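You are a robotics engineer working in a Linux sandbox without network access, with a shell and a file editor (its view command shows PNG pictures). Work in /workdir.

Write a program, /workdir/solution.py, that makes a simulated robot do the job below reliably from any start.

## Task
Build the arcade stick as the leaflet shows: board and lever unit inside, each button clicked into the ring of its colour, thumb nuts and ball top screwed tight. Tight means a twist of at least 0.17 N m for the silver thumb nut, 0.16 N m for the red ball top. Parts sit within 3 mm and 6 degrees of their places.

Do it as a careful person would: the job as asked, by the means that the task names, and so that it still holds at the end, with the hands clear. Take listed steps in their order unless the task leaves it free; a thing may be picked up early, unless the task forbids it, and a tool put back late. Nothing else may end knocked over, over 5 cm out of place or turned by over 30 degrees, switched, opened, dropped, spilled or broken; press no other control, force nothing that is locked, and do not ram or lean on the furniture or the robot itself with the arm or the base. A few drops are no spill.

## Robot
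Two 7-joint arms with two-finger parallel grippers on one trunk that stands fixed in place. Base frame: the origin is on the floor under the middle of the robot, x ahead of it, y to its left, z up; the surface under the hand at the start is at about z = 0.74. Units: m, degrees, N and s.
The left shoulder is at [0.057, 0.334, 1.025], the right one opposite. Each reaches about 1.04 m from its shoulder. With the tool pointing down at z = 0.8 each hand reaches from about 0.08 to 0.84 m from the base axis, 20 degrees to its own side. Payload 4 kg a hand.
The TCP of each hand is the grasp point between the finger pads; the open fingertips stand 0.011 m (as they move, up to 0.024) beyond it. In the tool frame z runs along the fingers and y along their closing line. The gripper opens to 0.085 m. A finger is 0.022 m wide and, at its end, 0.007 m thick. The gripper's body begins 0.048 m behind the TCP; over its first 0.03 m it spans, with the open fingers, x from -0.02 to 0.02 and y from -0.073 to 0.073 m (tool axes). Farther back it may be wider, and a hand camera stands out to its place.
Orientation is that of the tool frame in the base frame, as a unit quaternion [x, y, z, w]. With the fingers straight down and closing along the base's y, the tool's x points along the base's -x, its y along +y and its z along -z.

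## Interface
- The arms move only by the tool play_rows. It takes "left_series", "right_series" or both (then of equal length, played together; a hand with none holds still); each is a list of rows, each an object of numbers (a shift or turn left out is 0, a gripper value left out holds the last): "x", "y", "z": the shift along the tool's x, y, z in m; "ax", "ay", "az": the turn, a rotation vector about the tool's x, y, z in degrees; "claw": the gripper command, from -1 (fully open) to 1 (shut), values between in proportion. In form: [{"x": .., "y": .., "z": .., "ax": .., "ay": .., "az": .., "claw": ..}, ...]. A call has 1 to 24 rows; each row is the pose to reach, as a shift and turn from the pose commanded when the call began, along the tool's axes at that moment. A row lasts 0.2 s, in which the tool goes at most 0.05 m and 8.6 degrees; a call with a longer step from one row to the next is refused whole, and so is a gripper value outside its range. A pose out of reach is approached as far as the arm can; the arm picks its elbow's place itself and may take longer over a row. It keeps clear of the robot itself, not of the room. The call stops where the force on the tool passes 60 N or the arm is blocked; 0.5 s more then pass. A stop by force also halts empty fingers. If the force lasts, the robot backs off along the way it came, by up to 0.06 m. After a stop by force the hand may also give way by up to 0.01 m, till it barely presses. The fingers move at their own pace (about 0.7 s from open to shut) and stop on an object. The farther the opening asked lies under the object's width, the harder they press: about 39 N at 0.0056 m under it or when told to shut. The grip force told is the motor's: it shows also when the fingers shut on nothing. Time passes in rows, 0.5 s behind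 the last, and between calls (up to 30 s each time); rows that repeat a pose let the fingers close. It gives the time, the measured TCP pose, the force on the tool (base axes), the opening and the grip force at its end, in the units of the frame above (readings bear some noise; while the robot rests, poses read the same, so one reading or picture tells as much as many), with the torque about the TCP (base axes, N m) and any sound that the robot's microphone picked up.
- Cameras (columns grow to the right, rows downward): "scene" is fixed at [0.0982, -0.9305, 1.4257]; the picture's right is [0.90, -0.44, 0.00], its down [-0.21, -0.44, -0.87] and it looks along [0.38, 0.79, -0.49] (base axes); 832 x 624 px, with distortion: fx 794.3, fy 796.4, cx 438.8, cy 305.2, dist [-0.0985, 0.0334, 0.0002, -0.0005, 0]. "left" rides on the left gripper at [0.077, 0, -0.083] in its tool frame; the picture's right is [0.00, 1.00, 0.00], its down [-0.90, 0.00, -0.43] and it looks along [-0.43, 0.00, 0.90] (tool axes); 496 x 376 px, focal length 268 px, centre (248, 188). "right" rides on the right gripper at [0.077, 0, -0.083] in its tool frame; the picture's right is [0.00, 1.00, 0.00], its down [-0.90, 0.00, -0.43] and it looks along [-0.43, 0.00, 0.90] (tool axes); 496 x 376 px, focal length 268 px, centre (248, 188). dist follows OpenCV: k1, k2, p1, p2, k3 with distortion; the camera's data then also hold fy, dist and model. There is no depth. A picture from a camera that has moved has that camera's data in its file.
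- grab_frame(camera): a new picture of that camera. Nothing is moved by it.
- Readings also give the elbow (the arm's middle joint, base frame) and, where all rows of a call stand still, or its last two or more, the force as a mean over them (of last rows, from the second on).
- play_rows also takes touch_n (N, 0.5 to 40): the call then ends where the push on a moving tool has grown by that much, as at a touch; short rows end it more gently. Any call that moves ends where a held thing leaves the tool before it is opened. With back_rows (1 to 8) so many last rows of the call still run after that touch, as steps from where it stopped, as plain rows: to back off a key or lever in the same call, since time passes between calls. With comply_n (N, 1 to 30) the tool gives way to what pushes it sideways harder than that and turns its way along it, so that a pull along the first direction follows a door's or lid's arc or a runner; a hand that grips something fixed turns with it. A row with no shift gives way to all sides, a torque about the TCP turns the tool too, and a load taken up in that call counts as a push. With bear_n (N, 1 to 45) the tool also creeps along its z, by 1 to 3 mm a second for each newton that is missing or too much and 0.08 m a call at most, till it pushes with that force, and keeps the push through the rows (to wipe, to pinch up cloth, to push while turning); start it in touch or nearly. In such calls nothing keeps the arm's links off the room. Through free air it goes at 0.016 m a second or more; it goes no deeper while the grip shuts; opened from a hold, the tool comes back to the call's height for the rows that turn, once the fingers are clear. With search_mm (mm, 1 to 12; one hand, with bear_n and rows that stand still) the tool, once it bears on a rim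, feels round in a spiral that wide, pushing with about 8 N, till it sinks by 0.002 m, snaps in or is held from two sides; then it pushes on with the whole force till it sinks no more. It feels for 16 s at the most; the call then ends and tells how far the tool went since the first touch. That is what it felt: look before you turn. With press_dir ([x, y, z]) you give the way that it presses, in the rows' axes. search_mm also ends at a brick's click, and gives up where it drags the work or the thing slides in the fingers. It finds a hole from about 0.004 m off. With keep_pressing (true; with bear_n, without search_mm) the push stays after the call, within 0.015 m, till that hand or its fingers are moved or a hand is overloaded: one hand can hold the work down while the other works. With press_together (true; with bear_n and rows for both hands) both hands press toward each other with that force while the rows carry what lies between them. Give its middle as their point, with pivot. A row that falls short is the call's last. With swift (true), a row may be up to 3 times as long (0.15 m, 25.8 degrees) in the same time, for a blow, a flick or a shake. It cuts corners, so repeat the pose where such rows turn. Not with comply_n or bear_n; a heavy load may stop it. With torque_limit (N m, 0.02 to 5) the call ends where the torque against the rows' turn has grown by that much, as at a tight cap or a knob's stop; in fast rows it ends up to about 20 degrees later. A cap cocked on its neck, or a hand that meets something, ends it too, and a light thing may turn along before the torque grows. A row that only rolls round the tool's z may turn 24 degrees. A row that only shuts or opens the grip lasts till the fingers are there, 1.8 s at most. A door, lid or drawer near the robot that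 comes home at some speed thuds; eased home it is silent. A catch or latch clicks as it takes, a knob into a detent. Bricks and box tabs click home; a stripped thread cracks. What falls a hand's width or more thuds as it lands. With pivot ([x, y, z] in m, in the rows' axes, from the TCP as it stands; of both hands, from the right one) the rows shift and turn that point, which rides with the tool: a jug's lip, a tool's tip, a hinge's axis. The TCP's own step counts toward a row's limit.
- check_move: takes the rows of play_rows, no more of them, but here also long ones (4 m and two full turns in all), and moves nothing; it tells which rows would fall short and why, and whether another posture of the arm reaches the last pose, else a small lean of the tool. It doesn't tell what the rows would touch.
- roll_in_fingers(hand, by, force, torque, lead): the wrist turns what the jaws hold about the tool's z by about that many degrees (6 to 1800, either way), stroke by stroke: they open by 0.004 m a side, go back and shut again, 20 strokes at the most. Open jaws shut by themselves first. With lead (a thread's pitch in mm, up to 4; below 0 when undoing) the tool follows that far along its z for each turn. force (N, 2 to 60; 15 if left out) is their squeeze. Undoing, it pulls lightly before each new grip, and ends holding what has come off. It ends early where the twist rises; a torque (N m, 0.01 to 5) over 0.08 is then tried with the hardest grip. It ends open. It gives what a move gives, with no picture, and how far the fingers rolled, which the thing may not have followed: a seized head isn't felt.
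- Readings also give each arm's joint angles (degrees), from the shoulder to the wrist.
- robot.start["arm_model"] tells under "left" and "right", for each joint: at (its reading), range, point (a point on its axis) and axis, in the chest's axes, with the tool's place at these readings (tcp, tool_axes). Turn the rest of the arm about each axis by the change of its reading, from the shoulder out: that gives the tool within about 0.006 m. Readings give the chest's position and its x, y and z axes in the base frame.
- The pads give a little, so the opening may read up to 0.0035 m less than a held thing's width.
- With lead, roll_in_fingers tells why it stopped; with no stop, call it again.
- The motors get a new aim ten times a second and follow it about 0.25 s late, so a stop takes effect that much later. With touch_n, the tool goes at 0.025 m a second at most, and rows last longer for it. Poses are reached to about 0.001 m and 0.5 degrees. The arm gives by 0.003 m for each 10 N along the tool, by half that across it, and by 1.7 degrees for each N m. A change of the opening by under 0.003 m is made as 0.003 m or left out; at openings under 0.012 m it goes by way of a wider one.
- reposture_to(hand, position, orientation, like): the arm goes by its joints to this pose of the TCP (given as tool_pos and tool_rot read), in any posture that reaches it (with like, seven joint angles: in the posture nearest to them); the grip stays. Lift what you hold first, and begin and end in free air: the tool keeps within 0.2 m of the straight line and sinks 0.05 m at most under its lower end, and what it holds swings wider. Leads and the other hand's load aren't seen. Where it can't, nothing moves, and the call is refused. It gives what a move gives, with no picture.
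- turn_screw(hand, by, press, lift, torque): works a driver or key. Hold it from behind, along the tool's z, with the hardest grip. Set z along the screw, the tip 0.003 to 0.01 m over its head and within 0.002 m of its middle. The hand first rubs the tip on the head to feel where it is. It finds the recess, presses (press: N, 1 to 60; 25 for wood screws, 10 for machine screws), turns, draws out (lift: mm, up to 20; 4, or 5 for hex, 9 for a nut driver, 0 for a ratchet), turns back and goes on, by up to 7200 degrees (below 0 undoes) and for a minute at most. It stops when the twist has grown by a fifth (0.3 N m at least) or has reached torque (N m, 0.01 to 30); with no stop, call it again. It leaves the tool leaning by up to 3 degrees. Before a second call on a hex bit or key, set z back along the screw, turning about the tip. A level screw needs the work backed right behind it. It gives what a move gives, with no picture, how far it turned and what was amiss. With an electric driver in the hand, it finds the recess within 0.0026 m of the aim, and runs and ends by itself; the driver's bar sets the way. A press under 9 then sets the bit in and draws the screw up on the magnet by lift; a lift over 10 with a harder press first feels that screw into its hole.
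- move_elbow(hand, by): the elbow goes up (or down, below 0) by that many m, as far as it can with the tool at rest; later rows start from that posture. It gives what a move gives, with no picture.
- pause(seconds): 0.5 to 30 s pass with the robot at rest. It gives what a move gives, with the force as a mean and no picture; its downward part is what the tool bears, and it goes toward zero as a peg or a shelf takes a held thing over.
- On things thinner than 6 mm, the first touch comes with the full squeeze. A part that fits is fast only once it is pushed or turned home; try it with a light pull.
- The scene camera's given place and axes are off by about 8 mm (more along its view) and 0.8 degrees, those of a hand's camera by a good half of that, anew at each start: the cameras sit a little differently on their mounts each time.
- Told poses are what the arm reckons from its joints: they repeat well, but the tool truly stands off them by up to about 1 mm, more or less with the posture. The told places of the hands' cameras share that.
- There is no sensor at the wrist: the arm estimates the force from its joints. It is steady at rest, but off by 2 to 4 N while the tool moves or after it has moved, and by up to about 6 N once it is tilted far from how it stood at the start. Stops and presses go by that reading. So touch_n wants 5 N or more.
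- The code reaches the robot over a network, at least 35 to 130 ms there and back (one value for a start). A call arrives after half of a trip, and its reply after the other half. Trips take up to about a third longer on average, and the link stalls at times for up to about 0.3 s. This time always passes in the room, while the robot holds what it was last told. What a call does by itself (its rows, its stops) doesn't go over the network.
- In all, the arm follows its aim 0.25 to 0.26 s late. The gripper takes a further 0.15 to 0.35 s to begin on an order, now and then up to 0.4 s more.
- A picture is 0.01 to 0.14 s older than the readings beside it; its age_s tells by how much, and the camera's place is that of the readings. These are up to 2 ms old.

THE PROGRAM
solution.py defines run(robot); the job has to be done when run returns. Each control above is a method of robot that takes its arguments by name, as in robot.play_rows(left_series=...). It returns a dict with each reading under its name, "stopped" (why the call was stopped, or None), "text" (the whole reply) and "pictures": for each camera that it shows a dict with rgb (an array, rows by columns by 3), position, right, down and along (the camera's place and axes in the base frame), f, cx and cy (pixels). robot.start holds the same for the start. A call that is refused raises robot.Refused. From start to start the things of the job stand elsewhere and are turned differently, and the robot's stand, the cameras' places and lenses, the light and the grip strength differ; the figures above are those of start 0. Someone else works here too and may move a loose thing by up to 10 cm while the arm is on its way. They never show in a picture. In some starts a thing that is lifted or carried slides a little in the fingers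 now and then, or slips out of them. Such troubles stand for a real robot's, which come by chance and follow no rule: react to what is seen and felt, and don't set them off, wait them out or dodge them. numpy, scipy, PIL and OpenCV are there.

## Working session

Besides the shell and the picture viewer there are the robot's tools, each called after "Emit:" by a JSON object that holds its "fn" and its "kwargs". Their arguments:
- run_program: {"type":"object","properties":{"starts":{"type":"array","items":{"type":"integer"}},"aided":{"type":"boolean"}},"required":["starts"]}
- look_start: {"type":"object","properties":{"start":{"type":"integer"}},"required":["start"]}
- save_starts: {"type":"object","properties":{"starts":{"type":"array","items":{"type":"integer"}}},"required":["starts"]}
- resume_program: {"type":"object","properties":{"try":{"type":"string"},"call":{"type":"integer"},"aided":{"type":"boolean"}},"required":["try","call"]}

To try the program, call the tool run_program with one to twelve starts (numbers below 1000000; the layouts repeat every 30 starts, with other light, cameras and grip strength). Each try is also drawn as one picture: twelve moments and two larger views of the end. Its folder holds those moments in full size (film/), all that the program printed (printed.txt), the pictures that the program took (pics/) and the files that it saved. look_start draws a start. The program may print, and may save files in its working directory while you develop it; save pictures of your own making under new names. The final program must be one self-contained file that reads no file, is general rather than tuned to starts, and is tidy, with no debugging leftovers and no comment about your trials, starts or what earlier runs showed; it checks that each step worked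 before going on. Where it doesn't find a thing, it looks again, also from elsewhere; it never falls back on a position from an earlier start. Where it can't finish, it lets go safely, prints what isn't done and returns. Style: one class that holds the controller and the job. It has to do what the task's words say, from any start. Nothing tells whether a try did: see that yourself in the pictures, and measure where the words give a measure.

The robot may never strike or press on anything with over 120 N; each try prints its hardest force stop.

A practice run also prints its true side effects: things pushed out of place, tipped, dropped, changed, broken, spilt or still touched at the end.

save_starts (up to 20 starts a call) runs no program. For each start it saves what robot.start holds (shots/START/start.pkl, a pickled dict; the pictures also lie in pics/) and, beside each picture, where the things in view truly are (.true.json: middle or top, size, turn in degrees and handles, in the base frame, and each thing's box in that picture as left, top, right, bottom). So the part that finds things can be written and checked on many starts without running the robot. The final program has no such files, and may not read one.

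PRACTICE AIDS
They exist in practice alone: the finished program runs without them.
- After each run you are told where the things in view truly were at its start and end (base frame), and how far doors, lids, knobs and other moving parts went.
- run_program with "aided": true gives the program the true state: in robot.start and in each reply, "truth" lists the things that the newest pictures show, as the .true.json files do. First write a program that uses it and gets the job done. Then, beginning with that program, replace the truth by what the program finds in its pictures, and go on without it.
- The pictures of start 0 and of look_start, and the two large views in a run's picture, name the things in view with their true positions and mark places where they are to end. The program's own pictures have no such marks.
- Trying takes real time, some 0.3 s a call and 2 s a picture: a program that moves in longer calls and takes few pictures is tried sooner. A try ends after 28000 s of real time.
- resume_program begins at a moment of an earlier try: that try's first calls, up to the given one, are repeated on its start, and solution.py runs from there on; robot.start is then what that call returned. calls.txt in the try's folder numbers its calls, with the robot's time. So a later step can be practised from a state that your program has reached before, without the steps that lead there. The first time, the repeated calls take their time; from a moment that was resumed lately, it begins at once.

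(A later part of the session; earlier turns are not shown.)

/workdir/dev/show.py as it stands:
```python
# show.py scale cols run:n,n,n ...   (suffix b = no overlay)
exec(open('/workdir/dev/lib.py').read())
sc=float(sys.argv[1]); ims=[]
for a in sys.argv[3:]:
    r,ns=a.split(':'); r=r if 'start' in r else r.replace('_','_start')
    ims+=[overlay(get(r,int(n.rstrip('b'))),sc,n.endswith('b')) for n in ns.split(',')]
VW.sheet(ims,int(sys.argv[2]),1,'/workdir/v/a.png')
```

```bash
cd /workdir && cat src/parts/a_geometry.py src/parts/b_vision.py
```

```text
"""Builds the arcade stick in the order of its leaflet.

The left hand does the assembly; the right hand brings over what the left cannot reach.
Lengths are millimetres, angles degrees and poses 4 x 4 matrices in the base frame.
"""
from contextlib import suppress
from itertools import product
from types import SimpleNamespace

import cv2
import numpy as np
from numpy.linalg import inv, norm
from scipy.spatial.transform import Rotation

# ---------------------------------------------------------------------------- geometry


def turn(vector):
    return Rotation.from_rotvec(vector, degrees=True).as_matrix()


def turn_of(matrix):
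    return Rotation.from_matrix(matrix[:3, :3]).as_rotvec(degrees=True)


def frame(position=(0, 0, 0), rotation=np.eye(3)):
    pose = np.eye(4)
    pose[:3, :3], pose[:3, 3] = rotation, position
    return pose


def upright(position, yaw=0.0):
    return frame(position, turn([0, 0, yaw]))


def shifted(pose, shift):
    return frame(shift) @ pose


def raised(pose, height):
    return shifted(pose, (0, 0, height))


def turned(pose, vector, about):
    return frame(about, turn(vector)) @ shifted(pose, -np.asarray(about))


def pointing_down(position, yaw, lean=0.0):
    """A pose of the tool; lean lifts the side that carries the camera."""
    return frame(position, turn([0, 0, yaw]) @ turn([0, 180 + lean, 0]))


def origin(pose):
    return pose[:3, 3].copy()


def yaw_of(pose):
    return np.degrees(np.arctan2(-pose[0, 1], pose[1, 1]))


def tilt_of(pose):
    return np.degrees(np.arccos(np.clip(pose[2, 2], -1, 1)))


def lean_of(tool):
    return np.degrees(np.arctan2(tool[2, 0], -tool[2, 2]))


def placed(pose, points):
    return np.asarray(points, float) @ pose[:3, :3].T + pose[:3, 3]


def apart(first, second):
    """Level distance between the origins of two poses."""
    return norm(first[:2, 3] - second[:2, 3])


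def wrap(angle):
    return (angle + 180) % 360 - 180


def circle(radius, z, x=0.0, y=0.0, count=32):
    angles = np.arange(count) * 2 * np.pi / count
    return np.column_stack([x + radius * np.cos(angles), y + radius * np.sin(angles), np.full(count, z)])


def rectangle(length, width, z, x=0.0, y=0.0):
    corners = ((-1, -1), (1, -1), (1, 1), (-1, 1))
    return np.array([(x + i * length / 2, y + j * width / 2, z) for i, j in corners], float)


def edges(outline, inside=0, spacing=5.0):
    """Rows of point, tangent and polarity along an outline; inside is 1 if it is brighter, -1 if darker."""
    rows = []
    for start, end in zip(outline, np.roll(outline, -1, axis=0)):
        length = norm(end - start)
        count = max(1, int(length / spacing))
        rows += [[*(start + (end - start) * (k + 0.5) / count), *(end - start) / length, inside] for k in range(count)]
    return np.array(rows)


def block(xs, ys, zs):
    return np.stack(np.meshgrid(xs, ys, zs), -1).reshape(-1, 3).astype(float)


def changed(record, **changes):
    return SimpleNamespace(**{**vars(record), **changes})


# ---------------------------------------------------------------------------- the robot

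SHOULDER = {"left": frame((60, 330, 1025)), "right": frame((60, -330, 1025))}
PARKED = {"left": pointing_down((490, 720, 970), 120), "right": pointing_down((400, -640, 970), 180)}
SURVEY = {"left": [pointing_down((x, y, 970), yaw) for x, y, yaw in
                   ((490, 720, 120), (570, 560, 90), (570, 400, 90), (570, 240, 90), (570, 80, 90))],
          "right": [pointing_down((x, y, 970), -90) for x, y in ((620, 20), (640, -130), (620, -280))]}
EASY_REACH, FULL_REACH, WRIST_TO_TCP, FULL_OPENING = 700.0, 730.0, 310.0, 85.0
PLAIN_POSTURE = [0, 20, 0, 85, 0, 75, 0]
MARGIN = 12


def stretch(hand, tool):
    """Distance from the shoulder to the wrist."""
    return norm(placed(tool, (0, 0, -WRIST_TO_TCP)) - origin(SHOULDER[hand]))


def within_reach(hand, tool):
    """The pose, drawn level toward the shoulder as far as it is out of reach."""
    inward = (origin(SHOULDER[hand]) - origin(tool)) * (1, 1, 0)
    while stretch(hand, tool) > FULL_REACH:
        tool = shifted(tool, inward / norm(inward))
    return tool


def winding(hand, tool):
    """How far the wrist is rolled from its middle, where the camera is on the side away from the shoulder."""
    x, y, _ = origin(tool) - origin(SHOULDER[hand])
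    return wrap(yaw_of(tool) - np.degrees(np.arctan2(y, x)) - 180)


def unwound(hand, tool, roll=0):
    """The tool pointing down at the same place, with the wrist rolled that far from its middle."""
    return pointing_down(origin(tool), yaw_of(tool) - winding(hand, tool) + roll)


def workable(hand, tool):
    """Whether the arm can take a pose and rise from it; a hand that leans far has to point away from the shoulder."""
    far, wound, lean = stretch(hand, raised(tool, 30)), abs(winding(hand, tool)), lean_of(tool)
    return far <= FULL_REACH and (-34 < lean < 38 and wound <= 160 or 0 < lean < 64 and wound < 35 and far > 320)


def backed_off(tool, way):
    """The pose drawn upward between the planes of its finger pads."""
    up = np.array([0, 0, 1]) - tool[:3, 1] * tool[2, 1]
    return shifted(tool, way * up / norm(up))


def tip_reach(opening):
    """How far the fingertips stand beyond the TCP."""
    return np.sqrt(58.0 ** 2 - (opening / 2 - 5) ** 2) - 33.7


def finger_faces(opening):
    """The lower faces of the stepped fingers in the tool frame."""
    return [rectangle(width, thickness, tip_reach(opening) - back, y=side * (opening + thickness) / 2)
            for side in (-1, 1) for width, thickness, back in ((22, 8, 0), (22, 18, 15), (40, 34, 38))]


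def hand_faces(opening):
    return finger_faces(opening) + [rectangle(40, 100, -48), rectangle(64, 48, -66, 72), rectangle(84, 100, -78),
                                    rectangle(84, 84, -125), rectangle(84, 84, -175)]


def surroundings(faces):
    """Points on and around level rectangular faces, and how far beside its face each lies."""
    points, gaps = [], []
    for face in faces:
        low, high = face.min(axis=0), face.max(axis=0)
        points.append(block(*(np.arange(low[k] - MARGIN, high[k] + MARGIN + 1, 2) for k in (0, 1)), [low[2]]))
        gaps.append(norm(points[-1] - np.clip(points[-1], low, high), axis=1))
    return np.vstack(points), np.concatenate(gaps)


# ---------------------------------------------------------------------------- the things

TABLE = 740.0
MAP_CORNER, MAP_SIZE = np.array([150.0, -650.0]), (950, 1700)
CASE_RIM, PANEL_TOP, REST_HEIGHT = 51.6, 5.0, 22.0
TIGHT = 0.2  # N m: what the task asks, and a reserve for the noise of the reading
LEAST_THREAD = 2.8  # a nut or ball that binds sooner is not down yet
ANY_TILT = (0, 40, 90, 180)
STUDS = [(-123, 78), (123, 78), (123, -78), (-123, -78)]
PEGS = [(7, 24), (7, 4), (89, 14)]
SHAFT = (-78, -8)
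RINGS = [("white", -8, 68), ("white", 31, 68),
         ("red", -8, 6), ("yellow", 31, 20), ("green", 70, 20), ("blue", 109, 16),
         ("red", -8, -33), ("yellow", 31, -19), ("green", 70, -19), ("blue", 109, -23)]

# Each step names the part, the thing that it goes on and its place on that thing.
LEAFLET = ([("board", "case", (48, 14, 15)), ("lever", "case", (*SHAFT, 10.3)), ("panel", "case", (0, 0, CASE_RIM))]
           + [("nut", "panel", (*stud, PANEL_TOP + 0.4)) for stud in STUDS]
           + [(f"{colour} button", "panel", (x, y, PANEL_TOP - 20)) for colour, x, y in RINGS]
           + [("cover", "panel", (*SHAFT, 0)), ("washer", "cover", (0, 0, PANEL_TOP)), ("ball", "cover", (0, 0, 29))])


def grip(width, height, depth, x=0.0, y=0.0, yaw=0.0, slack=14.0, cost=0.0, roll=0.0):
    """Where the pads hold a part, by what depth the fingertips pass that point, and how far they open for it."""
    return SimpleNamespace(width=width, point=(x, y, height), depth=depth, yaw=yaw, roll=roll, opening=width + slack,
                           cost=cost)


def model(solids, marks=(), undermarks=(), **details):
    """A thing in its own frame, whose origin is under its middle.

    Shape: solids are outlines filled downward. Loose, it stands foot above the table; fallen, it has one of its tilts.
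    Looks: marks and undermarks are the edges on its top and its underside; the points of hull span its silhouette,
    whose polarity is inside. At the height face it shows patches (colour, sign, outlines, cut-outs), which repeat
    after the turn symmetry.
    Handling: it is taken by one of its grips, and lean is the most that the hand may lean to fit it. It meets its
    place at entry over the seat, is eased in with a sway that wide, and is let go or screwed from release.
    """
    marks, undermarks = (np.vstack([np.zeros((0, 7)), *rows]) for rows in (marks, undermarks))
    return changed(SimpleNamespace(solids=solids, marks=marks, undermarks=undermarks, foot=0, tilts=(0, 15), hull=None,
                                   inside=0, face=0, symmetry=0, lean=0, sway=1.2, pitch=0), **details)


def round_model(colour, profile, cutouts=(), **details):
    radius = max(r for r, _ in profile)
    around = [circle(radius + 8, 0)], [circle(radius + 3, 0)]
    patches = 2 * [(colour, 1, [circle(0.85 * radius, 0)], cutouts)] + [(colour, -1, *around), ("ground", 1, *around)]
    solids = [circle(r, z) for r, z in profile]
    return model(solids, radius=radius, patches=patches, hull=np.vstack(solids), **details)


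def button_model(colour, rim):
    profile = [(rim - 4.3, 0), (rim - 2, 3.3), (rim, 20.5), (rim, 23), (rim - 4, 28.3), (5, 30)]
    return round_model(colour, profile, marks=[edges(circle(rim - 4, 28.3))], face=21,
                       undermarks=[edges(circle(*profile[0]))], tilts=ANY_TILT,
                       grips=[grip(2 * rim, 22, 6)], lean=20, entry=20, release=11, sway=0)


def pads_model(opening):
    """The outline of the two finger pads as the hand's own camera sees it, in the tool frame."""
    half, tip = opening / 2, tip_reach(opening)
    lines = np.array([[(-10.7, half, tip - 6), (-10.7, half, tip - 28)], [(6, half, tip), (-6, half, tip)],
                      [(10.45, half + 1, tip - 0.85), (10.45, half + 4, tip - 0.85)]])
    rows = [[*point, *(end - start) / norm(end - start), -side]
            for side in (-1, 1) for start, end in lines * (1, side, 1) for point in np.linspace(start, end, 10)]
    return model([], undermarks=rows)


MODELS = {
    "case": model(
        [rectangle(280, 10, CASE_RIM, y=y) for y in (-90, 90)] + [rectangle(10, 190, CASE_RIM, x) for x in (-135, 135)]
        + [rectangle(280, 190, 10), rectangle(60, 60, 16, *SHAFT)] + [circle(2.5, 68, *stud) for stud in STUDS]
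        + [rectangle(26, 26, CASE_RIM, *stud) for stud in STUDS],
        marks=[edges(rectangle(280, 190, CASE_RIM)), edges(rectangle(260, 170, CASE_RIM), -1)]
        + [edges(circle(5, 15, *peg), 1) for peg in PEGS],
        face=CASE_RIM, symmetry=180,
        patches=[("wood", 1, [rectangle(280, 190, 0)], [rectangle(260, 170, 0)]),
                 ("wood", -1, [rectangle(304, 214, 0)], [rectangle(284, 194, 0)]),
                 ("table", -1, [rectangle(240, 150, 0)], [])]),
    "panel": model(
        [rectangle(280, 190, PANEL_TOP)], foot=REST_HEIGHT,
        marks=[edges(circle((12 if colour == "white" else 15) + out, PANEL_TOP, x, y), inside)
               for colour, x, y in RINGS for out, inside in ((4, 1), (0, -1))]
        + [edges(circle(35.6 + 0.9 * inside, PANEL_TOP, *SHAFT, 48), inside) for inside in (1, -1)],
        hull=block((-140, 140), (-95, 95), (0, PANEL_TOP)), inside=-1, face=PANEL_TOP, symmetry=360,
        patches=[(colour, 1, [circle(20, 0, x, y)], [circle(14, 0, x, y)]) for colour, x, y in RINGS[2:]]
        + [("purple", 1, [rectangle(280, 190, 0)], [rectangle(160, 95, 0, 50, -5)]),
           ("purple", -1, [rectangle(304, 214, 0)], [rectangle(284, 194, 0)])] * 2,
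        grips=[grip(9, 2.5, depth, -8, -13.5, 180, 23, cost) for depth, cost in ((11.5, 0), (1, 20))],
        entry=16.4, release=1.5),
    "board": model(
        [rectangle(96, 45, 1.6)] + [rectangle(62, 8, 10.6, 1.2, y) for y in (-18.5, 18.5)],
        marks=[edges(rectangle(96, 45, 1.6), 0, 3)]
        + [edges(rectangle(62, 8, 10.6, 1.2, y), 0, 3) for y in (-18.5, 18.5)]
        + [edges(circle(2.2, 1.6, x - 48, y - 14, 12)) for x, y in PEGS],
        undermarks=[edges(rectangle(96, 45, 0), 0, 3)] + [edges(circle(2.2, 0, x - 48, y - 14, 12)) for x, y in PEGS],
        face=5.0, symmetry=360, tilts=(0, 20, 180),
        patches=[("green", 1, [rectangle(96, 45, 0)], [rectangle(64, 10, 0, 1.2, 18.5)]),
                 ("green", -1, [rectangle(112, 61, 0)], [rectangle(100, 49, 0)])] * 2
        + [("pale", 1, [rectangle(62, 8, 0, 1.2, 18.5)], [])],
        grips=[grip(45, 6, 4, yaw=yaw) for yaw in (0, 180)]
        + [grip(8, 7, 3.5, *place, slack=9, cost=6 + abs(place[0]) / 9)
           for place in block((-18, 0, 18), (-18.5, 18.5), (0, 180))], entry=8, release=1),
    "lever": model(
        [rectangle(54, 84, 41.2), circle(4.5, 69), circle(3, 80)],
        marks=[edges(rectangle(54, 84, 41.2), 0, 3)]
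        + [edges(circle(2.8, 41.2, x, y, 12), -1) for x in (-19, 19) for y in (-19, 19)],
        face=41.2, symmetry=180,
        patches=[("pale", 1, [rectangle(52, 82, 0)], []),
                 ("pale", -1, [rectangle(78, 108, 0)], [rectangle(58, 88, 0)])],
        grips=[grip(54, 36, 8, yaw=yaw) for yaw in (90, 270)], entry=5.7, release=0.7),
    **{f"{colour} button": button_model(colour, 16.5) for colour in ("red", "yellow", "green", "blue")},
    "white button": button_model("pale", 13.6),
    "nut": round_model("pale", [(12.5, 4), (12.5, 12.7)],
                       marks=[edges(circle(12.5, 12.7)), edges(circle(2.6, 12.7, count=16), -1)], face=12.7,
                       undermarks=[edges(circle(radius, z, count=count))
                                   for radius, z, count in ((12.5, 4, 24), (6, 0, 8), (2.6, 0, 16))],
                       tilts=ANY_TILT, grips=[grip(25, 8.5, 4.5)], entry=11, release=4.5, pitch=0.8),
    "cover": round_model("dark", [(7, 0), (7, 28.6)], inside=-1, face=14, tilts=(0, 90),
                         grips=[grip(14, 22, 6)], lean=20, entry=27.7, release=2),
    "washer": round_model("dark", [(19, 0), (19, 2)], [circle(9, 0)], marks=[edges(circle(7.4, 2, count=16))],
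                          foot=13, face=2, grips=[grip(38, 1, 3.5)], lean=35, entry=23.5, release=5, sway=2),
    "ball": round_model("red", [(17.1 * np.cos(angle), 15.9 + 17.1 * np.sin(angle))
                                for angle in np.radians(np.arange(-60, 81, 10))], face=16, tilts=[0],
                        grips=[grip(34.5, 16, 10)], entry=9.4, release=3.4, pitch=1.0),
    "spool": model([circle(20, 5), circle(10, 13), circle(6, 19)]),
    "rest": model([rectangle(14, 104, REST_HEIGHT, x) for x in (-70, 70)] + [rectangle(140, 14, 8)]),
    "leaflet": model([rectangle(10, 440, 1.45 * (x + 5), x) for x in range(5, 200, 10)], symmetry=360,
                     patches=[("table", -1, [rectangle(40, 400, 0, 24)], []),
                              ("pale", 1, [rectangle(12, 400, 0, 8)], []),
< truncated lines 314-390 >
... "dark": (strength < 0.2) & (light < -0.3) | (light < -1.3)}


def project(view, points):
    local = placed(inv(view.camera), points)
    return local[..., :2] / np.maximum(local[..., 2:], 1.0) * view.focal + view.centre


def sample(image, pixels):
    pixels = pixels.astype(np.float32)
    return cv2.remap(image, pixels[..., 0], pixels[..., 1], cv2.INTER_CUBIC, borderMode=cv2.BORDER_REPLICATE)


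def fill(image, outline, value):
    hull = cv2.convexHull(np.clip(np.round(outline[:, :2] * 8), -1e5, 1e5).astype(np.int32))
    cv2.fillConvexPoly(image, hull, float(value), shift=3)


def lookup(image, points):
    """The values of an image at the nearest pixels, 0 outside it."""
    cells = np.round(points[..., :2]).astype(int)
    inside = np.clip(cells, 0, np.array(image.shape[::-1]) - 1)
    return image[inside[..., 1], inside[..., 0]] * (cells == inside).all(axis=-1)


def on_map(image, points):
    return lookup(image, points[..., :2] - MAP_CORNER)


def without(view, things):
    """The view with these things blanked out."""
    clear = view.clear.copy()
    for each in things:
        for outline in each.shape.solids:
            fill(clear, project(view, placed(each.pose, np.vstack([outline, outline * (1, 1, 0)]))), 0)
    return changed(view, clear=cv2.erode(clear, np.ones((5, 5), np.uint8)))


def map_to_picture(view, height, cell):
    """The homography from a map of the level plane at that height to the picture."""
    plane = np.array([[cell, 0, MAP_CORNER[0]], [0, cell, MAP_CORNER[1]], [0, 0, height], [0, 0, 1]])
    lens = np.array([[view.focal, 0, view.centre[0]], [0, view.focal, view.centre[1]], [0, 0, 1]])
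    return lens @ (inv(view.camera) @ plane)[:3]


def confined(view, table_top):
    """The view with all that lies beside the table blanked out."""
    table = cv2.warpPerspective(np.uint8(table_top), map_to_picture(view, TABLE, 1), view.clear.shape[::-1])
    return changed(view, clear=view.clear * table)


def from_above(views, colour, height, cell):
    """A map of the level plane at that height: 1 where it shows the colour, -1 where not, 0 where unseen."""
    size, total = (MAP_SIZE[0] // cell, MAP_SIZE[1] // cell), 0
    for view in views:
        votes = np.dstack([view.clear * (2.0 * view.masks[colour] - 1), view.clear]).astype(np.float32)
        total += cv2.warpPerspective(votes, inv(map_to_picture(view, height, cell)), size)
    return total[..., 0] / np.maximum(total[..., 1], 1)


def match_patches(views, shape, foot, least, unseen=0, cell=2):
    """Scores and poses, best first, at which the views show the colour patches of a thing."""
    half = int(max(norm(patch[2][0], axis=1).max() for patch in shape.patches) / cell) + 1
    maps = {colour: from_above(views, colour, foot + shape.face, cell) for colour in {p[0] for p in shape.patches}}
    left, top, width, height = cv2.boundingRect(np.uint8(next(iter(maps.values())) != 0))
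    maps = {colour: np.where(votes == 0, unseen, votes)[top:top + height, left:left + width]
            for colour, votes in maps.items()}
    best, best_yaw = np.full((height, width), -1, np.float32), np.zeros((height, width))
    for yaw in range(0, max(shape.symmetry, 1), 3):
        kernels = dict.fromkeys(maps, 0)
        for colour, sign, outlines, cutouts in shape.patches:
            patch = np.zeros((2 * half + 1,) * 2, np.float32)
            for value, group in ((1, outlines), (0, cutouts)):
                for outline in group:
                    fill(patch, outline @ turn([0, 0, -yaw]) / cell + half, value)
            kernels[colour] += sign * patch / patch.sum() / len(shape.patches)
        score = sum(cv2.filter2D(maps[colour], -1, kernels[colour], borderType=cv2.BORDER_CONSTANT) for colour in maps)
        best_yaw[score > best] = yaw
        best = np.maximum(best, score)
    found = []
    while best.size and best.max() > least and len(found) < 12:
        row, column = np.unravel_index(best.argmax(), best.shape)
        spot = MAP_CORNER + cell * np.array([left + column, top + row])
        found.append((best[row, column], upright((*spot, foot), best_yaw[row, column])))
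        cv2.circle(best, (int(column), int(row)), half, -1, -1)
    return found


def in_sight(view, points, relief):
    """Which points are in the picture and hidden neither by the hand nor by what stands on the table."""
    seen = lookup(view.clear, project(view, points)) > 0
    if relief is not None:
        rays = origin(view.camera) - points
        path = points[:, None] + rays[:, None] / rays[:, None, 2:] * np.arange(1.0, 80.0, 2.0)[:, None]
        seen &= (on_map(relief, path) < path[..., 2]).all(axis=1)
    return seen


def expected_edges(view, shape, pose):
    """Points, tangents and polarities of the edges that a thing shows to the view."""
    rows = shape.marks if origin(inv(pose) @ view.camera)[2] > shape.face else shape.undermarks
    if shape.hull is not None:
        pixels = np.float32(project(view, placed(pose, shape.hull)))
        corners = cv2.convexHull(pixels, clockwise=True, returnPoints=False)
        rows = np.vstack([rows, edges(shape.hull[corners.ravel()], shape.inside, 3)])
    return placed(pose, rows[:, :3]), rows[:, 3:6] @ pose[:3, :3].T, rows[:, 6]


def find_edges(view, points, tangents, inside, reach):
    """Normals of the expected edges, and the offset along them and contrast of the edge that the picture shows."""
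    pixels = project(view, points)
    along = project(view, points + 0.1 * tangents) - pixels
    normals = along[:, ::-1] * (-1, 1) / np.maximum(norm(along, axis=1, keepdims=True), 1e-9)
    steps = np.arange(-reach - 1, reach + 1.01, 0.5)
    profile = sample(view.image, pixels[:, None] + normals[:, None] * steps[:, None])
    change = profile[:, 2:] - profile[:, :-2]
    contrast = norm(change, axis=2) * (change.sum(axis=2) * inside[:, None] <= 0)
    before, at, after = contrast[:, :-2], contrast[:, 1:-1], contrast[:, 2:]
    peaks = at * ((at >= before) & (at >= after))
    best = np.arange(len(points)), np.argmax(peaks / (1 + (steps[2:-2] / reach) ** 2), axis=1)
    bend = np.minimum(before[best] - 2 * at[best] + after[best], -1e-6)
    offsets = steps[2:-2][best[1]] + np.clip(0.25 * (before[best] - after[best]) / bend, -0.25, 0.25)
    return normals, offsets, peaks[best]


def fit_edges(views, shape, pose, freedom, relief=None, reaches=MIDDLING, mount_freedom=(0,) * 6):
    """Moves a pose until the model's edges lie on those in the views.

    freedom is how far each of its shifts and turns may be off, mount_freedom the same for the camera on the hand.
    The result holds the pose, the change of the mount, how many edge points were in sight and the share of them met.
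    """
    scale = np.array([*freedom, *mount_freedom], float)
    result = SimpleNamespace(pose=pose, mount=np.eye(4), seen=0, support=0.0)
    gone = np.zeros(12)
    for reach in reaches:
        slopes, misses, contrasts = [], [], []
        for view in views:
            view = changed(view, camera=view.camera @ result.mount)
            points, tangents, inside = expected_edges(view, shape, result.pose)
            seen = in_sight(view, points, relief)
            if not seen.any():
                continue
            points = points[seen]
            normals, offsets, contrast = find_edges(view, points, tangents[seen], inside[seen], reach)
            local = placed(inv(view.camera), points)
            depth = local[:, 2:]
            pull = np.column_stack([normals, -(normals * local[:, :2] / depth).sum(axis=1)]) * view.focal / depth
            push = pull @ view.camera[:3, :3].T
            slopes.append(np.hstack([push, np.radians(np.cross(points - origin(result.pose), push)),
                                     -pull, -np.radians(np.cross(local, pull))]) * scale)
            misses.append(offsets)
            contrasts.append(contrast)
        if not slopes:
            return SimpleNamespace(pose=pose, mount=np.eye(4), seen=0, support=0.0)
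        slopes, misses, met = np.vstack(slopes), np.concatenate(misses), np.concatenate(contrasts) > 5
        step = np.zeros(12)
        for spread in np.linspace(0.8, 0.2, 8) * reach:
            weighted = slopes.T * met / (1 + ((misses - slopes @ step) / spread) ** 2)
            step = np.linalg.solve(weighted @ slopes + np.eye(12), weighted @ misses - gone)
        gone += step
        change = step * scale
        result.pose = shifted(turned(result.pose, change[3:6], origin(result.pose)), change[:3])
        result.mount = result.mount @ frame(change[6:9], turn(change[9:]))
        result.seen, result.support = len(met), np.mean(met & (abs(misses - slopes @ step) < 0.9))
    return result


def mount_from_pads(views):
    """The shift of a hand's camera from its told place, from where it sees the fingers against a bright ground."""
    view = changed(views[0], image=np.minimum(np.max([view.image for view in views], axis=0), 127),
                   clear=np.ones_like(views[0].clear), camera=views[0].told)
    return fit_edges([view], pads_model(view.opening), view.tool, (0,) * 6, None, (24, 20, 16, 10, 6, 4, 3, 2, 2),
                     (5, 5, 8, 0, 0, 0)).mount


def find_large(views, kind, foot):
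    """The best fit of a large thing standing at that height, or None."""
    shape, fits = MODELS[kind], []
    least = 0.7 if kind == "case" else 0.55  # the case's long edges are easily met by chance
    for _, pose in match_patches(views, shape, foot, 0.25)[:6]:
        for start in [pose @ upright(step, yaw) for step in [(0, 0, 0), *circle(11, 0, count=4)] for yaw in (0, 180)]:
            fits.append(fit_edges(views, shape, start, (5, 5, 0, 0, 0, 3), relief_of([thing(kind, start)]), FAR))
        fits = [fit for fit in fits if fit.seen > 80 and fit.support > least]
        if any(fit.support > 0.75 for fit in fits):
            break
    return max(fits, key=lambda fit: fit.support, default=None)


def find_leaflet(views, case):
    """What may be the leaflet, best first: it stands beyond the case and faces the robot."""
    leaflets = [thing("leaflet", pose, score - apart(pose, case) / 1000)
                for score, pose in match_patches(views, MODELS["leaflet"], TABLE, 0.35, cell=5)
                if abs(yaw_of(pose)) < 45 and pose[0, 3] > case[0, 3] + 120]
    return sorted(leaflets, key=lambda leaflet: -leaflet.quality)


def evidence(fit):
    return fit.seen * (fit.support - 0.5)


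def likely_spots(views, shape, relief):
    """Poses on the table or on other things, best first, at which the views show the colours of a part."""
    matches = [match for height in (0, 20, 40, 57) for match in match_patches(views, shape, TABLE + height, -0.4, -1)]
    spots = []
    for _, pose in sorted(matches, key=lambda match: -match[0]):
        borne = abs(pose[2, 3] - on_map(relief, origin(pose))) < 16 + size_of(shape) / 3
        if borne and all(apart(pose, other) > 20 for other in spots):
            spots.append(pose)
    return spots[:10]


def fit_fallen(views, shape, spot, relief):
    """The best fit of a part that lies about that spot, tipped any way."""
    middle = (0, 0, np.vstack(shape.solids)[:, 2].max() / 2)
    tips = np.vstack([circle(tilt, 0, count=1 if tilt in (0, 180) else 4 if tilt < 30 else 8) for tilt in shape.tilts])
    starts = [upright(placed(spot, middle), yaw_of(spot) + yaw) @ inv(frame(middle, turn(tip)))
              for yaw in range(0, max(shape.symmetry, 1), 180) for tip in tips]
    freedom = (5, 5, 5) + (10 * tips.any(),) * 3
    return max((fit_edges(views, shape, start, freedom, relief, FAR) for start in [spot, *starts]), key=evidence)


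def settled(views, shape, fit, relief):
    """The pose of a part, made level if it nearly is, and whether it lies otherwise than a loose one stands."""
    tilt, level = tilt_of(fit.pose), upright(origin(fit.pose), yaw_of(fit.pose))
    standing = fit_edges(views, shape, raised(level, TABLE + shape.foot - level[2, 3]), (4, 4, 0, 0, 0, 2), relief)
    if tilt < 20 and standing.support > fit.support - 0.12:
        return standing.pose, False
    return level if size_of(shape) * np.radians(tilt) < 2 else fit.pose, True


def right_way_round(view, pose, relief):
    """The board's pose, turned by half if the view shows its white and its green strip swapped."""
    whiteness = 1.0 * view.masks["pale"] - view.masks["green"]
    white, green = (lookup(whiteness, project(view, strip)) @ in_sight(view, strip, relief) for strip in
                    (placed(pose, block(range(-28, 30, 2), (y - 2, y + 2), [10.6])) for y in (18.5, -18.5)))
    return pose @ upright((0, 0, 0), 180 * (green > white + 15))


def dazzled(view, pose):
    """Whether the table around a place shows as plain white."""
    return lookup(view.masks["ground"] & view.masks["pale"], project(view, placed(pose, circle(25, 0)))).mean() > 0.4


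def looks_like(view, kind, pose):
    """Tells parts of one colour and size apart: a nut has a dark bore, and a ball lacks the edge of a button's cap."""
    if kind in ("nut", "white button"):
        bore, top = (sample(view.image, project(view, placed(pose, circle(r, 12.7)))[None]).mean(axis=2)
                     for r in (1, 7))
        return (bore.min() < 0.8 * np.median(top)) == (kind == "nut")
    if kind in ("ball", "red button"):
        cap = MODELS["red button"].marks
        contrast = find_edges(view, placed(pose, cap[:, :3]), cap[:, 3:6], cap[:, 6], 1.5)[2]
        return (np.percentile(contrast, 25) < 8) == (kind == "ball")
    return True


def find_round(view):
    """The round parts that the view shows standing on the table; quality is their lead over any other reading."""
    candidates = []
    for kind in ROUND:
        shape = MODELS[kind]
        for score, pose in match_patches([view], shape, TABLE + shape.foot, 0.35):
            away = (origin(pose) - origin(view.camera)) * (1, 1, 0) / apart(pose, view.camera)
            fit = max((fit_edges([view], shape, shifted(pose, step * away), (4, 4, 0, 0, 0, 0)) for step in (0, -6, 6)),
                      key=lambda fit: fit.support)
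            whole = fit.seen > 0.7 * len(expected_edges(view, shape, fit.pose)[0])
            quality = score + fit.support - 0.3 * (not looks_like(view, kind, fit.pose)) - 0.2 * (kind == "ball")
            if whole and fit.support > 0.55:
                candidates.append(thing(kind, fit.pose, quality))
    found = []
    for part in candidates:
        rivals = [other.quality for other in candidates
                  if overlap(part, other) and (other.kind != part.kind or other.quality > part.quality)]
        nearness = min(1, 260 / norm(origin(part.pose) - origin(view.camera))) ** 3
        found.append(changed(part, quality=nearness * (part.quality - max([1.25, *rivals]))))
    return [part for part in found if part.quality > 0]


def overlap(part, other):
    return apart(part.pose, other.pose) < part.shape.radius + other.shape.radius - 3
```

```bash
cd /workdir && sed -n 312,330p src/parts/a_geometry.py; sed -n 1,70p src/parts/b_vision.py
```

```text
                     patches=[("table", -1, [rectangle(40, 400, 0, 24)], []),
                              ("pale", 1, [rectangle(12, 400, 0, 8)], []),
                              ("table", 1, [rectangle(16, 400, 0, -12)], []),
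                              ("table", 1, [rectangle(30, 30, 0, 10, y) for y in (-245, 245)], [])]),
}
ROUND = [kind for kind, shape in MODELS.items() if hasattr(shape, "radius")]


def thing(kind, pose, quality=0.0):
    return SimpleNamespace(kind=kind, shape=MODELS[kind], pose=pose, quality=quality, fitted=kind == "case",
                           examined=False, fallen=False)


def toppled(part):
    return part.kind in ROUND and tilt_of(part.pose) > 20


def size_of(shape):
    return norm(np.vstack(shape.solids)[:, :2], axis=1).max()

# ---------------------------------------------------------------------------- pictures

NEAR, MIDDLING, FAR = (4, 3, 2, 1.5), (6, 4, 3, 2, 1.5), (11, 8, 5, 3, 2, 1.5)  # pixels searched, round by round
OAK = (0.13, 0.29)  # the table's tones in white light


def tones(rgb):
    """Per pixel the logarithms of red over green, green over blue and brightness."""
    logs = np.log(cv2.GaussianBlur(rgb.astype(np.float32), (0, 0), 0.8) + 4)
    return np.stack([logs[..., 0] - logs[..., 1], logs[..., 1] - logs[..., 2], logs.max(axis=2)], -1)


def glare(rgb):
    """Which pixels are so bright that they may be washed-out oak."""
    return (cv2.blur(rgb, (3, 3)) > (243, 230, 160)).all(axis=2)


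def table_tone_of(views):
    pixels = np.vstack([np.where(glare(view.rgb)[..., None], (*OAK, 5.8), tones(view.rgb)) for view in views])
    warmth = pixels[..., 0] + pixels[..., 1]
    return np.median(pixels[(warmth > 0.25) & (warmth < 0.9) & (pixels[..., 2] > 4.6)], axis=0)


def colour_masks(rgb, table_tone):
    """Which pixels show each colour, with the oak of the table as the white balance."""
    red, yellow, light = np.moveaxis(tones(rgb) - table_tone + (*OAK, 0), -1, 0)
    strength, hue = np.hypot(red, yellow), np.degrees(np.arctan2(yellow, red))

    def coloured(middle, spread, least):
        return (abs(wrap(hue - middle)) < spread) & (strength > least) & (light > -1.9)

    pale, washed_out = (strength < 0.15) & (light > -0.8), glare(rgb)
    table = (abs(red - 0.11) < 0.09) & (abs(yellow - 0.29) < 0.12) & (light > -1.2) | washed_out & ~pale
    return {"table": table, "ground": table | washed_out, "pale": pale,
            "wood": coloured(56, 12, 0.35) & (red > 0.2) | coloured(75, 20, 0.42) & (rgb[..., 0] > 245),
            "red": coloured(3, 24, 0.3), "yellow": coloured(88, 16, 0.5), "green": coloured(148, 28, 0.25),
            "blue": coloured(228, 22, 0.3), "purple": coloured(285, 35, 0.14),
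            "dark": (strength < 0.2) & (light < -0.3) | (light < -1.3)}


def project(view, points):
    local = placed(inv(view.camera), points)
    return local[..., :2] / np.maximum(local[..., 2:], 1.0) * view.focal + view.centre


def sample(image, pixels):
    pixels = pixels.astype(np.float32)
    return cv2.remap(image, pixels[..., 0], pixels[..., 1], cv2.INTER_CUBIC, borderMode=cv2.BORDER_REPLICATE)


def fill(image, outline, value):
    hull = cv2.convexHull(np.clip(np.round(outline[:, :2] * 8), -1e5, 1e5).astype(np.int32))
    cv2.fillConvexPoly(image, hull, float(value), shift=3)


def lookup(image, points):
    """The values of an image at the nearest pixels, 0 outside it."""
    cells = np.round(points[..., :2]).astype(int)
    inside = np.clip(cells, 0, np.array(image.shape[::-1]) - 1)
    return image[inside[..., 1], inside[..., 0]] * (cells == inside).all(axis=-1)


def on_map(image, points):
    return lookup(image, points[..., :2] - MAP_CORNER)


def without(view, things):
    """The view with these things blanked out."""
    clear = view.clear.copy()
```

```bash
cd /workdir && sed -n 1,400p src/parts/c_class.py
```

```text
# ---------------------------------------------------------------------------- the controller and the job


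class Builder:
    """Works with one hand at a time. Whatever goes wrong raises RuntimeError, and the step is tried again."""

    def __init__(self, robot):
        self.robot, self.readings = robot, dict(robot.start)
        self.hand = "left"
        self.aim = self.tool()
        self.mount = dict.fromkeys(SHOULDER, np.eye(4))
        self.table_tone = dict.fromkeys(SHOULDER, np.zeros(3))
        self.things = []
        self.table_top = self.workplace = self.held = self.sought = None
        self.heard_snap, self.knocks = False, 0

    # ------------------------------------------------------------------------ moving

    def reading(self, name):
        return np.array(self.readings[f"{self.hand}_{name}"])

    def tool(self):
        return frame(1000 * self.reading("tool_pos"), Rotation.from_quat(self.reading("tool_rot")).as_matrix())

    def opening(self):
        return 1000 * self.reading("gripper_width")

    def twist(self):
        return self.reading("ft_torque")[2]

    def play(self, steps, opening=None, **options):
        """Plays steps, each a shift and a turn from the present aim, and tells whether the last was reached."""
        claw = {} if opening is None else {"claw": float(np.clip(1 - 2 * opening / FULL_OPENING, -1, 1))}
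        rows = [dict(zip(("x", "y", "z", "ax", "ay", "az"), step), **claw)
                for step in np.divide(steps, (1000, 1000, 1000, 1, 1, 1)).tolist()]
        self.readings.update(self.robot.play_rows(**{f"{self.hand}_series": rows}, **options))
        self.heard_snap |= "snap" in self.readings["text"]
        self.aim = self.aim @ frame(steps[-1][:3], turn(steps[-1][3:]))
        miss = inv(self.aim) @ self.tool()
        reached = not self.readings["stopped"] and norm(origin(miss)) < 12 and norm(turn_of(miss)) < 4
        if not reached or "bear_n" in options:
            self.aim = self.tool()
        if self.held and self.opening() < self.held.grip.width - 4:
            part, self.held = self.held.part, None
            self.miss(part, "slipped out of the fingers")
        return reached

    def follow(self, poses, opening=None, **options):
        for first in range(0, len(poses), 21):
            steps = [inv(self.aim) @ pose for pose in poses[first:first + 21]]
            if not self.play([(*origin(step), *turn_of(step)) for step in steps], opening, **options):
                return False
        return True

    def line(self, start, goal, step):
        """Poses along a straight way, on which the wrist rolls the way round that its joint allows."""
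        joint = self.reading("joint angles")[6] * (1 if self.hand == "right" else -1)
        roll = winding(self.hand, goal) - joint - wrap(winding(self.hand, start) - joint)
        roll += wrap(yaw_of(goal) - yaw_of(start) - roll)
        lean = turn_of(inv(upright((0, 0, 0), roll) @ start) @ goal)
        shift = origin(goal) - origin(start)
        count = 1 + int(max(norm(shift) / step, np.hypot(roll, norm(lean)) / 8.2))
        return [frame(origin(start) + share * shift, turn([0, 0, share * roll]) @ start[:3, :3] @ turn(share * lean))
                for share in np.arange(1, count + 1) / count]

    def move(self, goal, step=30, **options):
        return self.follow(self.line(self.aim, goal, step), **options)

    def rise(self, height):
        self.move(within_reach(self.hand, raised(self.aim, height)))

    def travel(self, goal, opening=None):
        """Goes up as far as the hand and its load need to clear everything, then across, then down."""
        goal = within_reach(self.hand, goal)
        points = surroundings(hand_faces(self.opening()) + finger_faces(opening or 0))[0]
        if self.held:
            outline = np.vstack(self.held.part.shape.solids) * (1, 1, 0)
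            points = np.vstack([points, placed(self.held.pose, surroundings([outline])[0])])
        relief, height = self.relief(), max(self.aim[2, 3], goal[2, 3])
        for pose in [self.aim, *self.line(self.aim, goal, MARGIN)]:
            under = placed(pose, points)
            ground = np.maximum(on_map(relief, under), TABLE + 35)
            height = max(height, pose[2, 3] + MARGIN + (ground - under[:, 2]).max())
        if height > self.aim[2, 3] + 3:
            self.rise(height - self.aim[2, 3])
        drop = height - goal[2, 3]
        above, *down = [within_reach(self.hand, raised(goal, up)) for up in np.linspace(drop, 0, int(drop / 30) + 2)]
        across = [within_reach(self.hand, pose) for pose in self.line(self.aim, above, 38)]
        if not self.follow(across + down + [goal], opening):
            self.knocks += bool(self.readings["stopped"])
            raise (RuntimeError if self.knocks < 2 else LookupError)(f"the {self.hand} hand was held up on its way")
        miss = inv(self.aim) @ self.tool()
        self.aim = self.aim @ frame(0.3 * origin(miss), turn(0.3 * turn_of(miss)))

    def set_fingers(self, opening):
        self.play([(0,) * 6], opening)

    def roll(self, angle, pitch=0.0, **options):
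        """Rolls the wrist, clockwise seen from above, and follows a thread of that pitch."""
        shares = np.linspace(0, 1, int(abs(angle) / 24) + 2)[1:]
        return self.play(np.outer(shares, (0, 0, pitch * angle / 360, 0, 0, angle)), **options)

    def straighten_arm(self, place):
        """Gives the arm its plain posture, straight ahead with the elbow up, then takes the hand over a place."""
        ahead = pointing_down(placed(SHOULDER[self.hand], (440, 0, 25)), 180)
        self.travel(ahead, FULL_OPENING)
        self.readings.update(self.robot.reposture_to(hand=self.hand, position=(origin(ahead) / 1000).tolist(),
                                                     orientation=[1, 0, 0, 0], like=PLAIN_POSTURE))
        self.aim = self.tool()
        self.travel(unwound(self.hand, frame((*place[:2, 3], TABLE + 230))))

    def switch_to(self, hand):
        self.hand = hand
        self.aim = self.tool()

    def use(self, hand):
        if hand != self.hand:
            self.travel(PARKED[self.hand])
            self.switch_to(hand)

    # ------------------------------------------------------------------------ looking

    def look(self):
        self.readings.update(self.robot.grab_frame(camera=self.hand))
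        picture = self.readings["pictures"][self.hand]
        axes = Rotation.from_matrix(np.transpose([picture[axis] for axis in ("right", "down", "along")])).as_matrix()
        return self.calibrated(SimpleNamespace(
            rgb=picture["rgb"], image=cv2.GaussianBlur(picture["rgb"].astype(np.float32), (0, 0), 0.7),
            told=frame(1000 * np.array(picture["position"]), axes), focal=picture["f"],
            centre=np.array([picture["cx"], picture["cy"]]) - 0.5, tool=self.tool(), opening=self.opening()))

    def calibrated(self, view):
        """The view with the camera's true place, the colours, and the pixels that the hand leaves clear."""
        view = changed(view, camera=view.told @ self.mount[self.hand],
                       masks=colour_masks(view.rgb, self.table_tone[self.hand]))
        clear = np.zeros(view.rgb.shape[:2], np.uint8)
        clear[1:-43, 1:-1] = 1
        for face in finger_faces(view.opening):
            fill(clear, project(view, placed(view.tool, np.vstack([face, face - (0, 0, 30)]))), 0)
        return changed(view, clear=cv2.erode(clear, np.ones((7, 7), np.uint8)))

    def look_from(self, poses):
        views = []
        for pose in poses:
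            self.travel(pose, FULL_OPENING)
            views.append(self.look())
        return views

    def look_around(self, place, height):
        """Views of a place from three sides."""
        above = within_reach(self.hand, pointing_down((*place[:2, 3], TABLE + height), 0))
        return self.look_from([unwound(self.hand, above, roll) for roll in (-100, 0, 100)])

    def survey(self, hand, roll=0):
        self.use(hand)
        return self.look_from([pose @ upright((0, 0, 0), roll if hand == "right" else -roll) for pose in SURVEY[hand]])

    def known(self, kind):
        return max((each for each in self.things if each.kind == kind), key=lambda each: each.fitted, default=None)

    def loose(self, *kinds):
        return [each for each in self.things if each.kind in kinds and not each.fitted]

    def wanted(self, kind):
        """How many parts of that kind are still to be fitted."""
        return sum(step[0] == kind for step in LEAFLET) - sum(each.kind == kind and each.fitted for each in self.things)

    def lacking(self, kind):
        return sum(part.quality > 0 for part in self.loose(kind)) < self.wanted(kind)

    def base(self):
        """The thing by which the assembly is located: the case, or the panel once it covers the case."""
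        panel = self.known("panel")
        return panel if panel.fitted else self.known("case")

    def relief(self, part=None):
        """The map of heights without the part that is held or to be taken."""
        part = self.held.part if self.held else part
        return relief_of([each for each in self.things if each is not part])

    def update(self, moved, pose):
        """Notes a thing's pose; what is fitted together moves together."""
        change = pose @ inv(moved.pose)
        for each in self.things:
            if each is moved or each.fitted and moved.fitted:
                each.pose = change @ each.pose

    def miss(self, part, how):
        """Gives up on where a thing is, so that it is looked for again."""
        part.quality, self.sought = 0, part.kind
        if part.kind in ROUND:
            self.things = [each for each in self.things if each is not part]
        raise RuntimeError(f"the {part.kind} {how}")

    def note_large(self, views):
        for kind in ("panel", "case", "board", "lever"):
            known = self.known(kind)
            if known and known.quality:
                continue
            fitted = known and known.fitted
            others = [each for each in self.things if each is not known and not (fitted and each.fitted)]
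            foot = known.pose[2, 3] if fitted else TABLE + MODELS[kind].foot
            fit = find_large([without(view, others) for view in views], kind, foot)
            if fit and known:
                self.update(known, fit.pose)
                known.quality = fit.support
            elif fit:
                self.things.append(thing(kind, fit.pose, fit.support))

    def note_round(self, view):
        """Brings the loose round parts up to date."""
        others = [each for each in self.things if each.fallen or each.kind not in (*ROUND, "spool")]
        for part in find_round(without(view, others)):
            rival = next((other for other in self.loose(*ROUND) if overlap(part, other)), None)
            if not rival:
                self.things.append(part)
            elif rival.kind == part.kind:
                rival.pose, rival.quality = part.pose, min(rival.quality + part.quality, 1.5)
            elif rival.quality > part.quality:
                rival.quality -= part.quality
            else:
                vars(rival).update(vars(part))

    def note_fallen(self, kind, views):
        """Looks for a lost part that may lie any way and on anything, and examines the likeliest spots from close."""
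        part = kind not in ROUND and self.known(kind) or thing(kind, frame())
        shape, relief = part.shape, self.relief(part)
        others = self.loose("board", "lever", "leaflet") + [each for each in self.things if each.kind in ROUND]
        others = [each for each in others if each is not part]
        views = [confined(without(view, others), self.table_top) for view in views]
        fits = [fit_fallen(views, shape, spot, relief) for spot in likely_spots(views, shape, relief)]
        for pose in [fit.pose for fit in sorted(fits, key=evidence, reverse=True)[:3] if evidence(fit) > 0]:
            views = [without(view, others) for view in self.look_around(pose, pose[2, 3] - TABLE + 110)]
            fit = fit_fallen(views, shape, pose, relief)
            if fit.seen > 90 and fit.support > 0.68:
                part.pose, part.fallen = settled(views, shape, fit, relief)
                part.quality, part.examined = 2, True
                self.things = [each for each in self.things if each is not part] + [part]
                return

    def take_stock(self, views):
        if self.lacking(self.sought):
            self.note_fallen(self.sought, views)
        self.note_large(views)
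        for view in views:
            self.note_round(view)

    def find(self, kind):
        """The next loose part of that kind; where none is known, both hands search the table from other sides."""
        searches = [(hand, roll) for roll in (0, 170, 85) for hand in ("left", "right")]
        while not any(part.quality for part in self.loose(kind)):
            if not searches:
                raise LookupError(f"no {kind} is to be seen")
            self.sought = kind
            self.take_stock(self.survey(*searches.pop(0)))
        surest = sorted(self.loose(kind), key=lambda part: -part.quality)[:self.wanted(kind)]
        return min(surest, key=lambda part: (not part.fallen, apart(part.pose, SHOULDER["left"])))

    def recognise(self, part, view):
        """Makes sure of a round part's kind and place; one that is in glare or was examined need not show."""
        kind, part.quality = part.kind, 0.05 * (part.examined or dazzled(view, part.pose))
        self.note_round(view)
        if not part.quality:
            self.miss(part, "is not where it was")
        if part.kind != kind:
            raise RuntimeError(f"what seemed a {kind} is a {part.kind}")

    def confirm(self, each, view, freedom):
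        """Corrects a thing's pose from a close view."""
        small = each.kind in ROUND
        fit = fit_edges([view], each.shape, each.pose, freedom, self.relief(each if small or each.fallen else None),
                        NEAR if small else FAR)
        if fit.seen < 15 or fit.support < (0.4 if small else 0.5) - 0.15 * dazzled(view, each.pose):
            self.miss(each, "is not where it was")
        self.update(each, fit.pose)

    def measure_hold(self):
        """Finds how the part sits in the fingers, and returns the view."""
        held, view = self.held, self.look()
        freedom, reaches = ((2, 2, 0, 0, 0, 0), NEAR) if held.part.kind in ROUND else ((2, 1, 1, 1, 3, 1), MIDDLING)
        fit = fit_edges([changed(view, camera=inv(view.tool) @ view.camera)], held.part.shape, held.pose, freedom,
                        None, reaches)
        if fit.support < 0.4:
            raise RuntimeError(f"the {held.part.kind} sits askew in the fingers")
        held.pose = fit.pose
        return view

    def check_hold(self):
        """Follows a large part that has slid in the fingers; a round part has to sit as it did. Returns the view."""
        held, before = self.held, self.held.pose
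        view = self.measure_hold()
        if held.part.kind in ROUND:
            if apart(held.pose, before) > 1.5:
                raise RuntimeError(f"the {held.part.kind} slid in the fingers")
            held.pose = (held.pose + before) / 2
        return view

    # ------------------------------------------------------------------------ handling

    def choose(self, hand, options, part):
        """Of options with a tool pose, an opening and a cost, the workable one that leaves the hand most room."""
        relief, hands, scored = self.relief(part), {}, []
        for option in options:
            tool = option.tool
            if not workable(hand, tool) or abs(tool[2, 1]) > 0.6:
                continue
            if option.opening not in hands:
                hands[option.opening] = surroundings(hand_faces(option.opening))
            points, gaps = hands[option.opening]
            points = placed(tool, points)
            touched = gaps[on_map(relief, points) > points[:, 2]]
            room = touched.min(initial=MARGIN)
            effort = (max(stretch(hand, raised(tool, 30)) - EASY_REACH, 0) / 5 + 30 * abs(tool[2, 1])
                      + abs(winding(hand, tool) - winding(hand, self.aim)) / 150)
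            if room > 0:
                scored.append((room - len(touched) / 200 - effort - option.cost, option))
        return max(scored, key=lambda pair: pair[0], default=(0, None))[1]

    def grasp_for(self, hand, part, leans, grips=None):
        """The best way to take a part, or None; leans are those of the hand against the part, best first."""
        small, grips = part.kind in ROUND, grips or part.shape.grips
        narrow = [changed(grip, opening=(grip.opening + grip.width) / 2, cost=grip.cost + 6) for grip in grips]
        floor = on_map(relief_of([self.known("panel")]), origin(part.pose)) if small and part.fallen else TABLE
        options = [SimpleNamespace(tool=gripping(part.pose, grip, yaw, lean, floor), opening=grip.opening,
                                   cost=grip.cost + 2.5 * rank, grip=grip, lean=lean)
                   for grip in grips + narrow * part.fallen for rank, lean in enumerate(leans)
                   for yaw in range(0, 360, 10 if small else 360)]
        return self.choose(hand, options, part)

    def close_on(self, part, grip):
        self.set_fingers(0)
        if abs(self.opening() - grip.width) > 3:
            self.set_fingers(grip.opening)
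            self.miss(part, "did not come between the fingers as it should")

    def take_hold(self, part, leans, grips=None):
        """Looks at the part from high and from close above, then closes the fingers on it."""
        kind = part.kind
        for height in (100, 35):
            grasp = self.grasp_for(self.hand, part, leans, grips)
            if not grasp:
                raise RuntimeError(f"there is no room to take the {kind}")
            self.travel(backed_off(grasp.tool, height), grasp.opening)
            view, relative = self.look(), inv(part.pose) @ grasp.tool
            if kind in ROUND and height == 100 and not part.fallen:
                self.recognise(part, view)
            else:
                self.confirm(part, view, (4, 4, 0, 0, 0, 0 if kind in ROUND else 2))
            if kind == "board" and height == 100:
                part.pose = right_way_round(view, part.pose, self.relief(part))
        tool = part.pose @ relative
        self.move(within_reach(self.hand, backed_off(tool, 28)))
        if not self.move(tool, 5, touch_n=8):
            self.miss(part, "could not be reached, as the fingers met something")
        self.close_on(part, grasp.grip)
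        self.held = SimpleNamespace(part=part, grip=grasp.grip, lean=grasp.lean, pose=inv(self.tool()) @ part.pose)
        if kind in ROUND and on_map(self.relief(), placed(tool, (44, 0, -30))) > part.pose[2, 3] + 30:
            self.rise(45)
        self.measure_hold()
        if kind != "panel" and not self.known("panel").fitted and part.pose[2, 3] < TABLE + REST_HEIGHT:
            self.draw_out()

    def draw_out(self):
        """Draws the held part along the table by the shortest way, till nothing overhangs it."""
        part = self.held.part
        outline = placed(part.pose, edges(part.shape.solids[0])[:, :3])
        if on_map(room_in(relief_of([self.known("panel")]) == TABLE), outline).min() < 5:
            room = room_in(self.relief() == TABLE)
            shifts = np.vstack([circle(length, 2) for length in range(5, 80, 5)])
            shift = max(shifts, key=lambda shift: min(on_map(room, outline + shift).min(), 8))
            self.move(shifted(self.aim, shift), 5, touch_n=8)
            part.pose = shifted(part.pose, shift * (1, 1, 0))

    def let_go(self, pose):
        held, self.held = self.held, None
        self.update(held.part, pose)
        self.set_fingers(held.grip.opening - 5)
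        self.rise(40)

    def placing(self, place):
        """The turn and lift over a place with which the hand has room to let go of its part there, or None.

        The camera is best on the side of the assembly's middle, where it sees most of it.
        """
        options = []
        for yaw, lift in product(range(0, 360, self.held.part.shape.symmetry or 10), (0, 2, 4)):
            spin = upright((0, 0, lift), yaw)
            tool = place @ spin @ inv(self.held.pose)
            cost = 3 * lift + np.clip(apart(tool @ frame((77, 0, 0)), self.base().pose), 140, 200) / 20
            options.append(SimpleNamespace(tool=tool, opening=self.held.grip.opening - 5, cost=cost, spin=spin))
        return self.choose(self.hand, options, self.held.part)

    def set_down(self, places):
        """Sets the held part down at the first of these places that leaves the hand room."""
        for place in places:
            option = self.placing(raised(place, 1))
            if option:
                place = place @ upright((0, 0, 0), yaw_of(option.spin))
```

```bash
cd /workdir && python dev/show.py 1.0 3 045_273:20,22,24,20b,22b,24b
```

```text
(no output)
```

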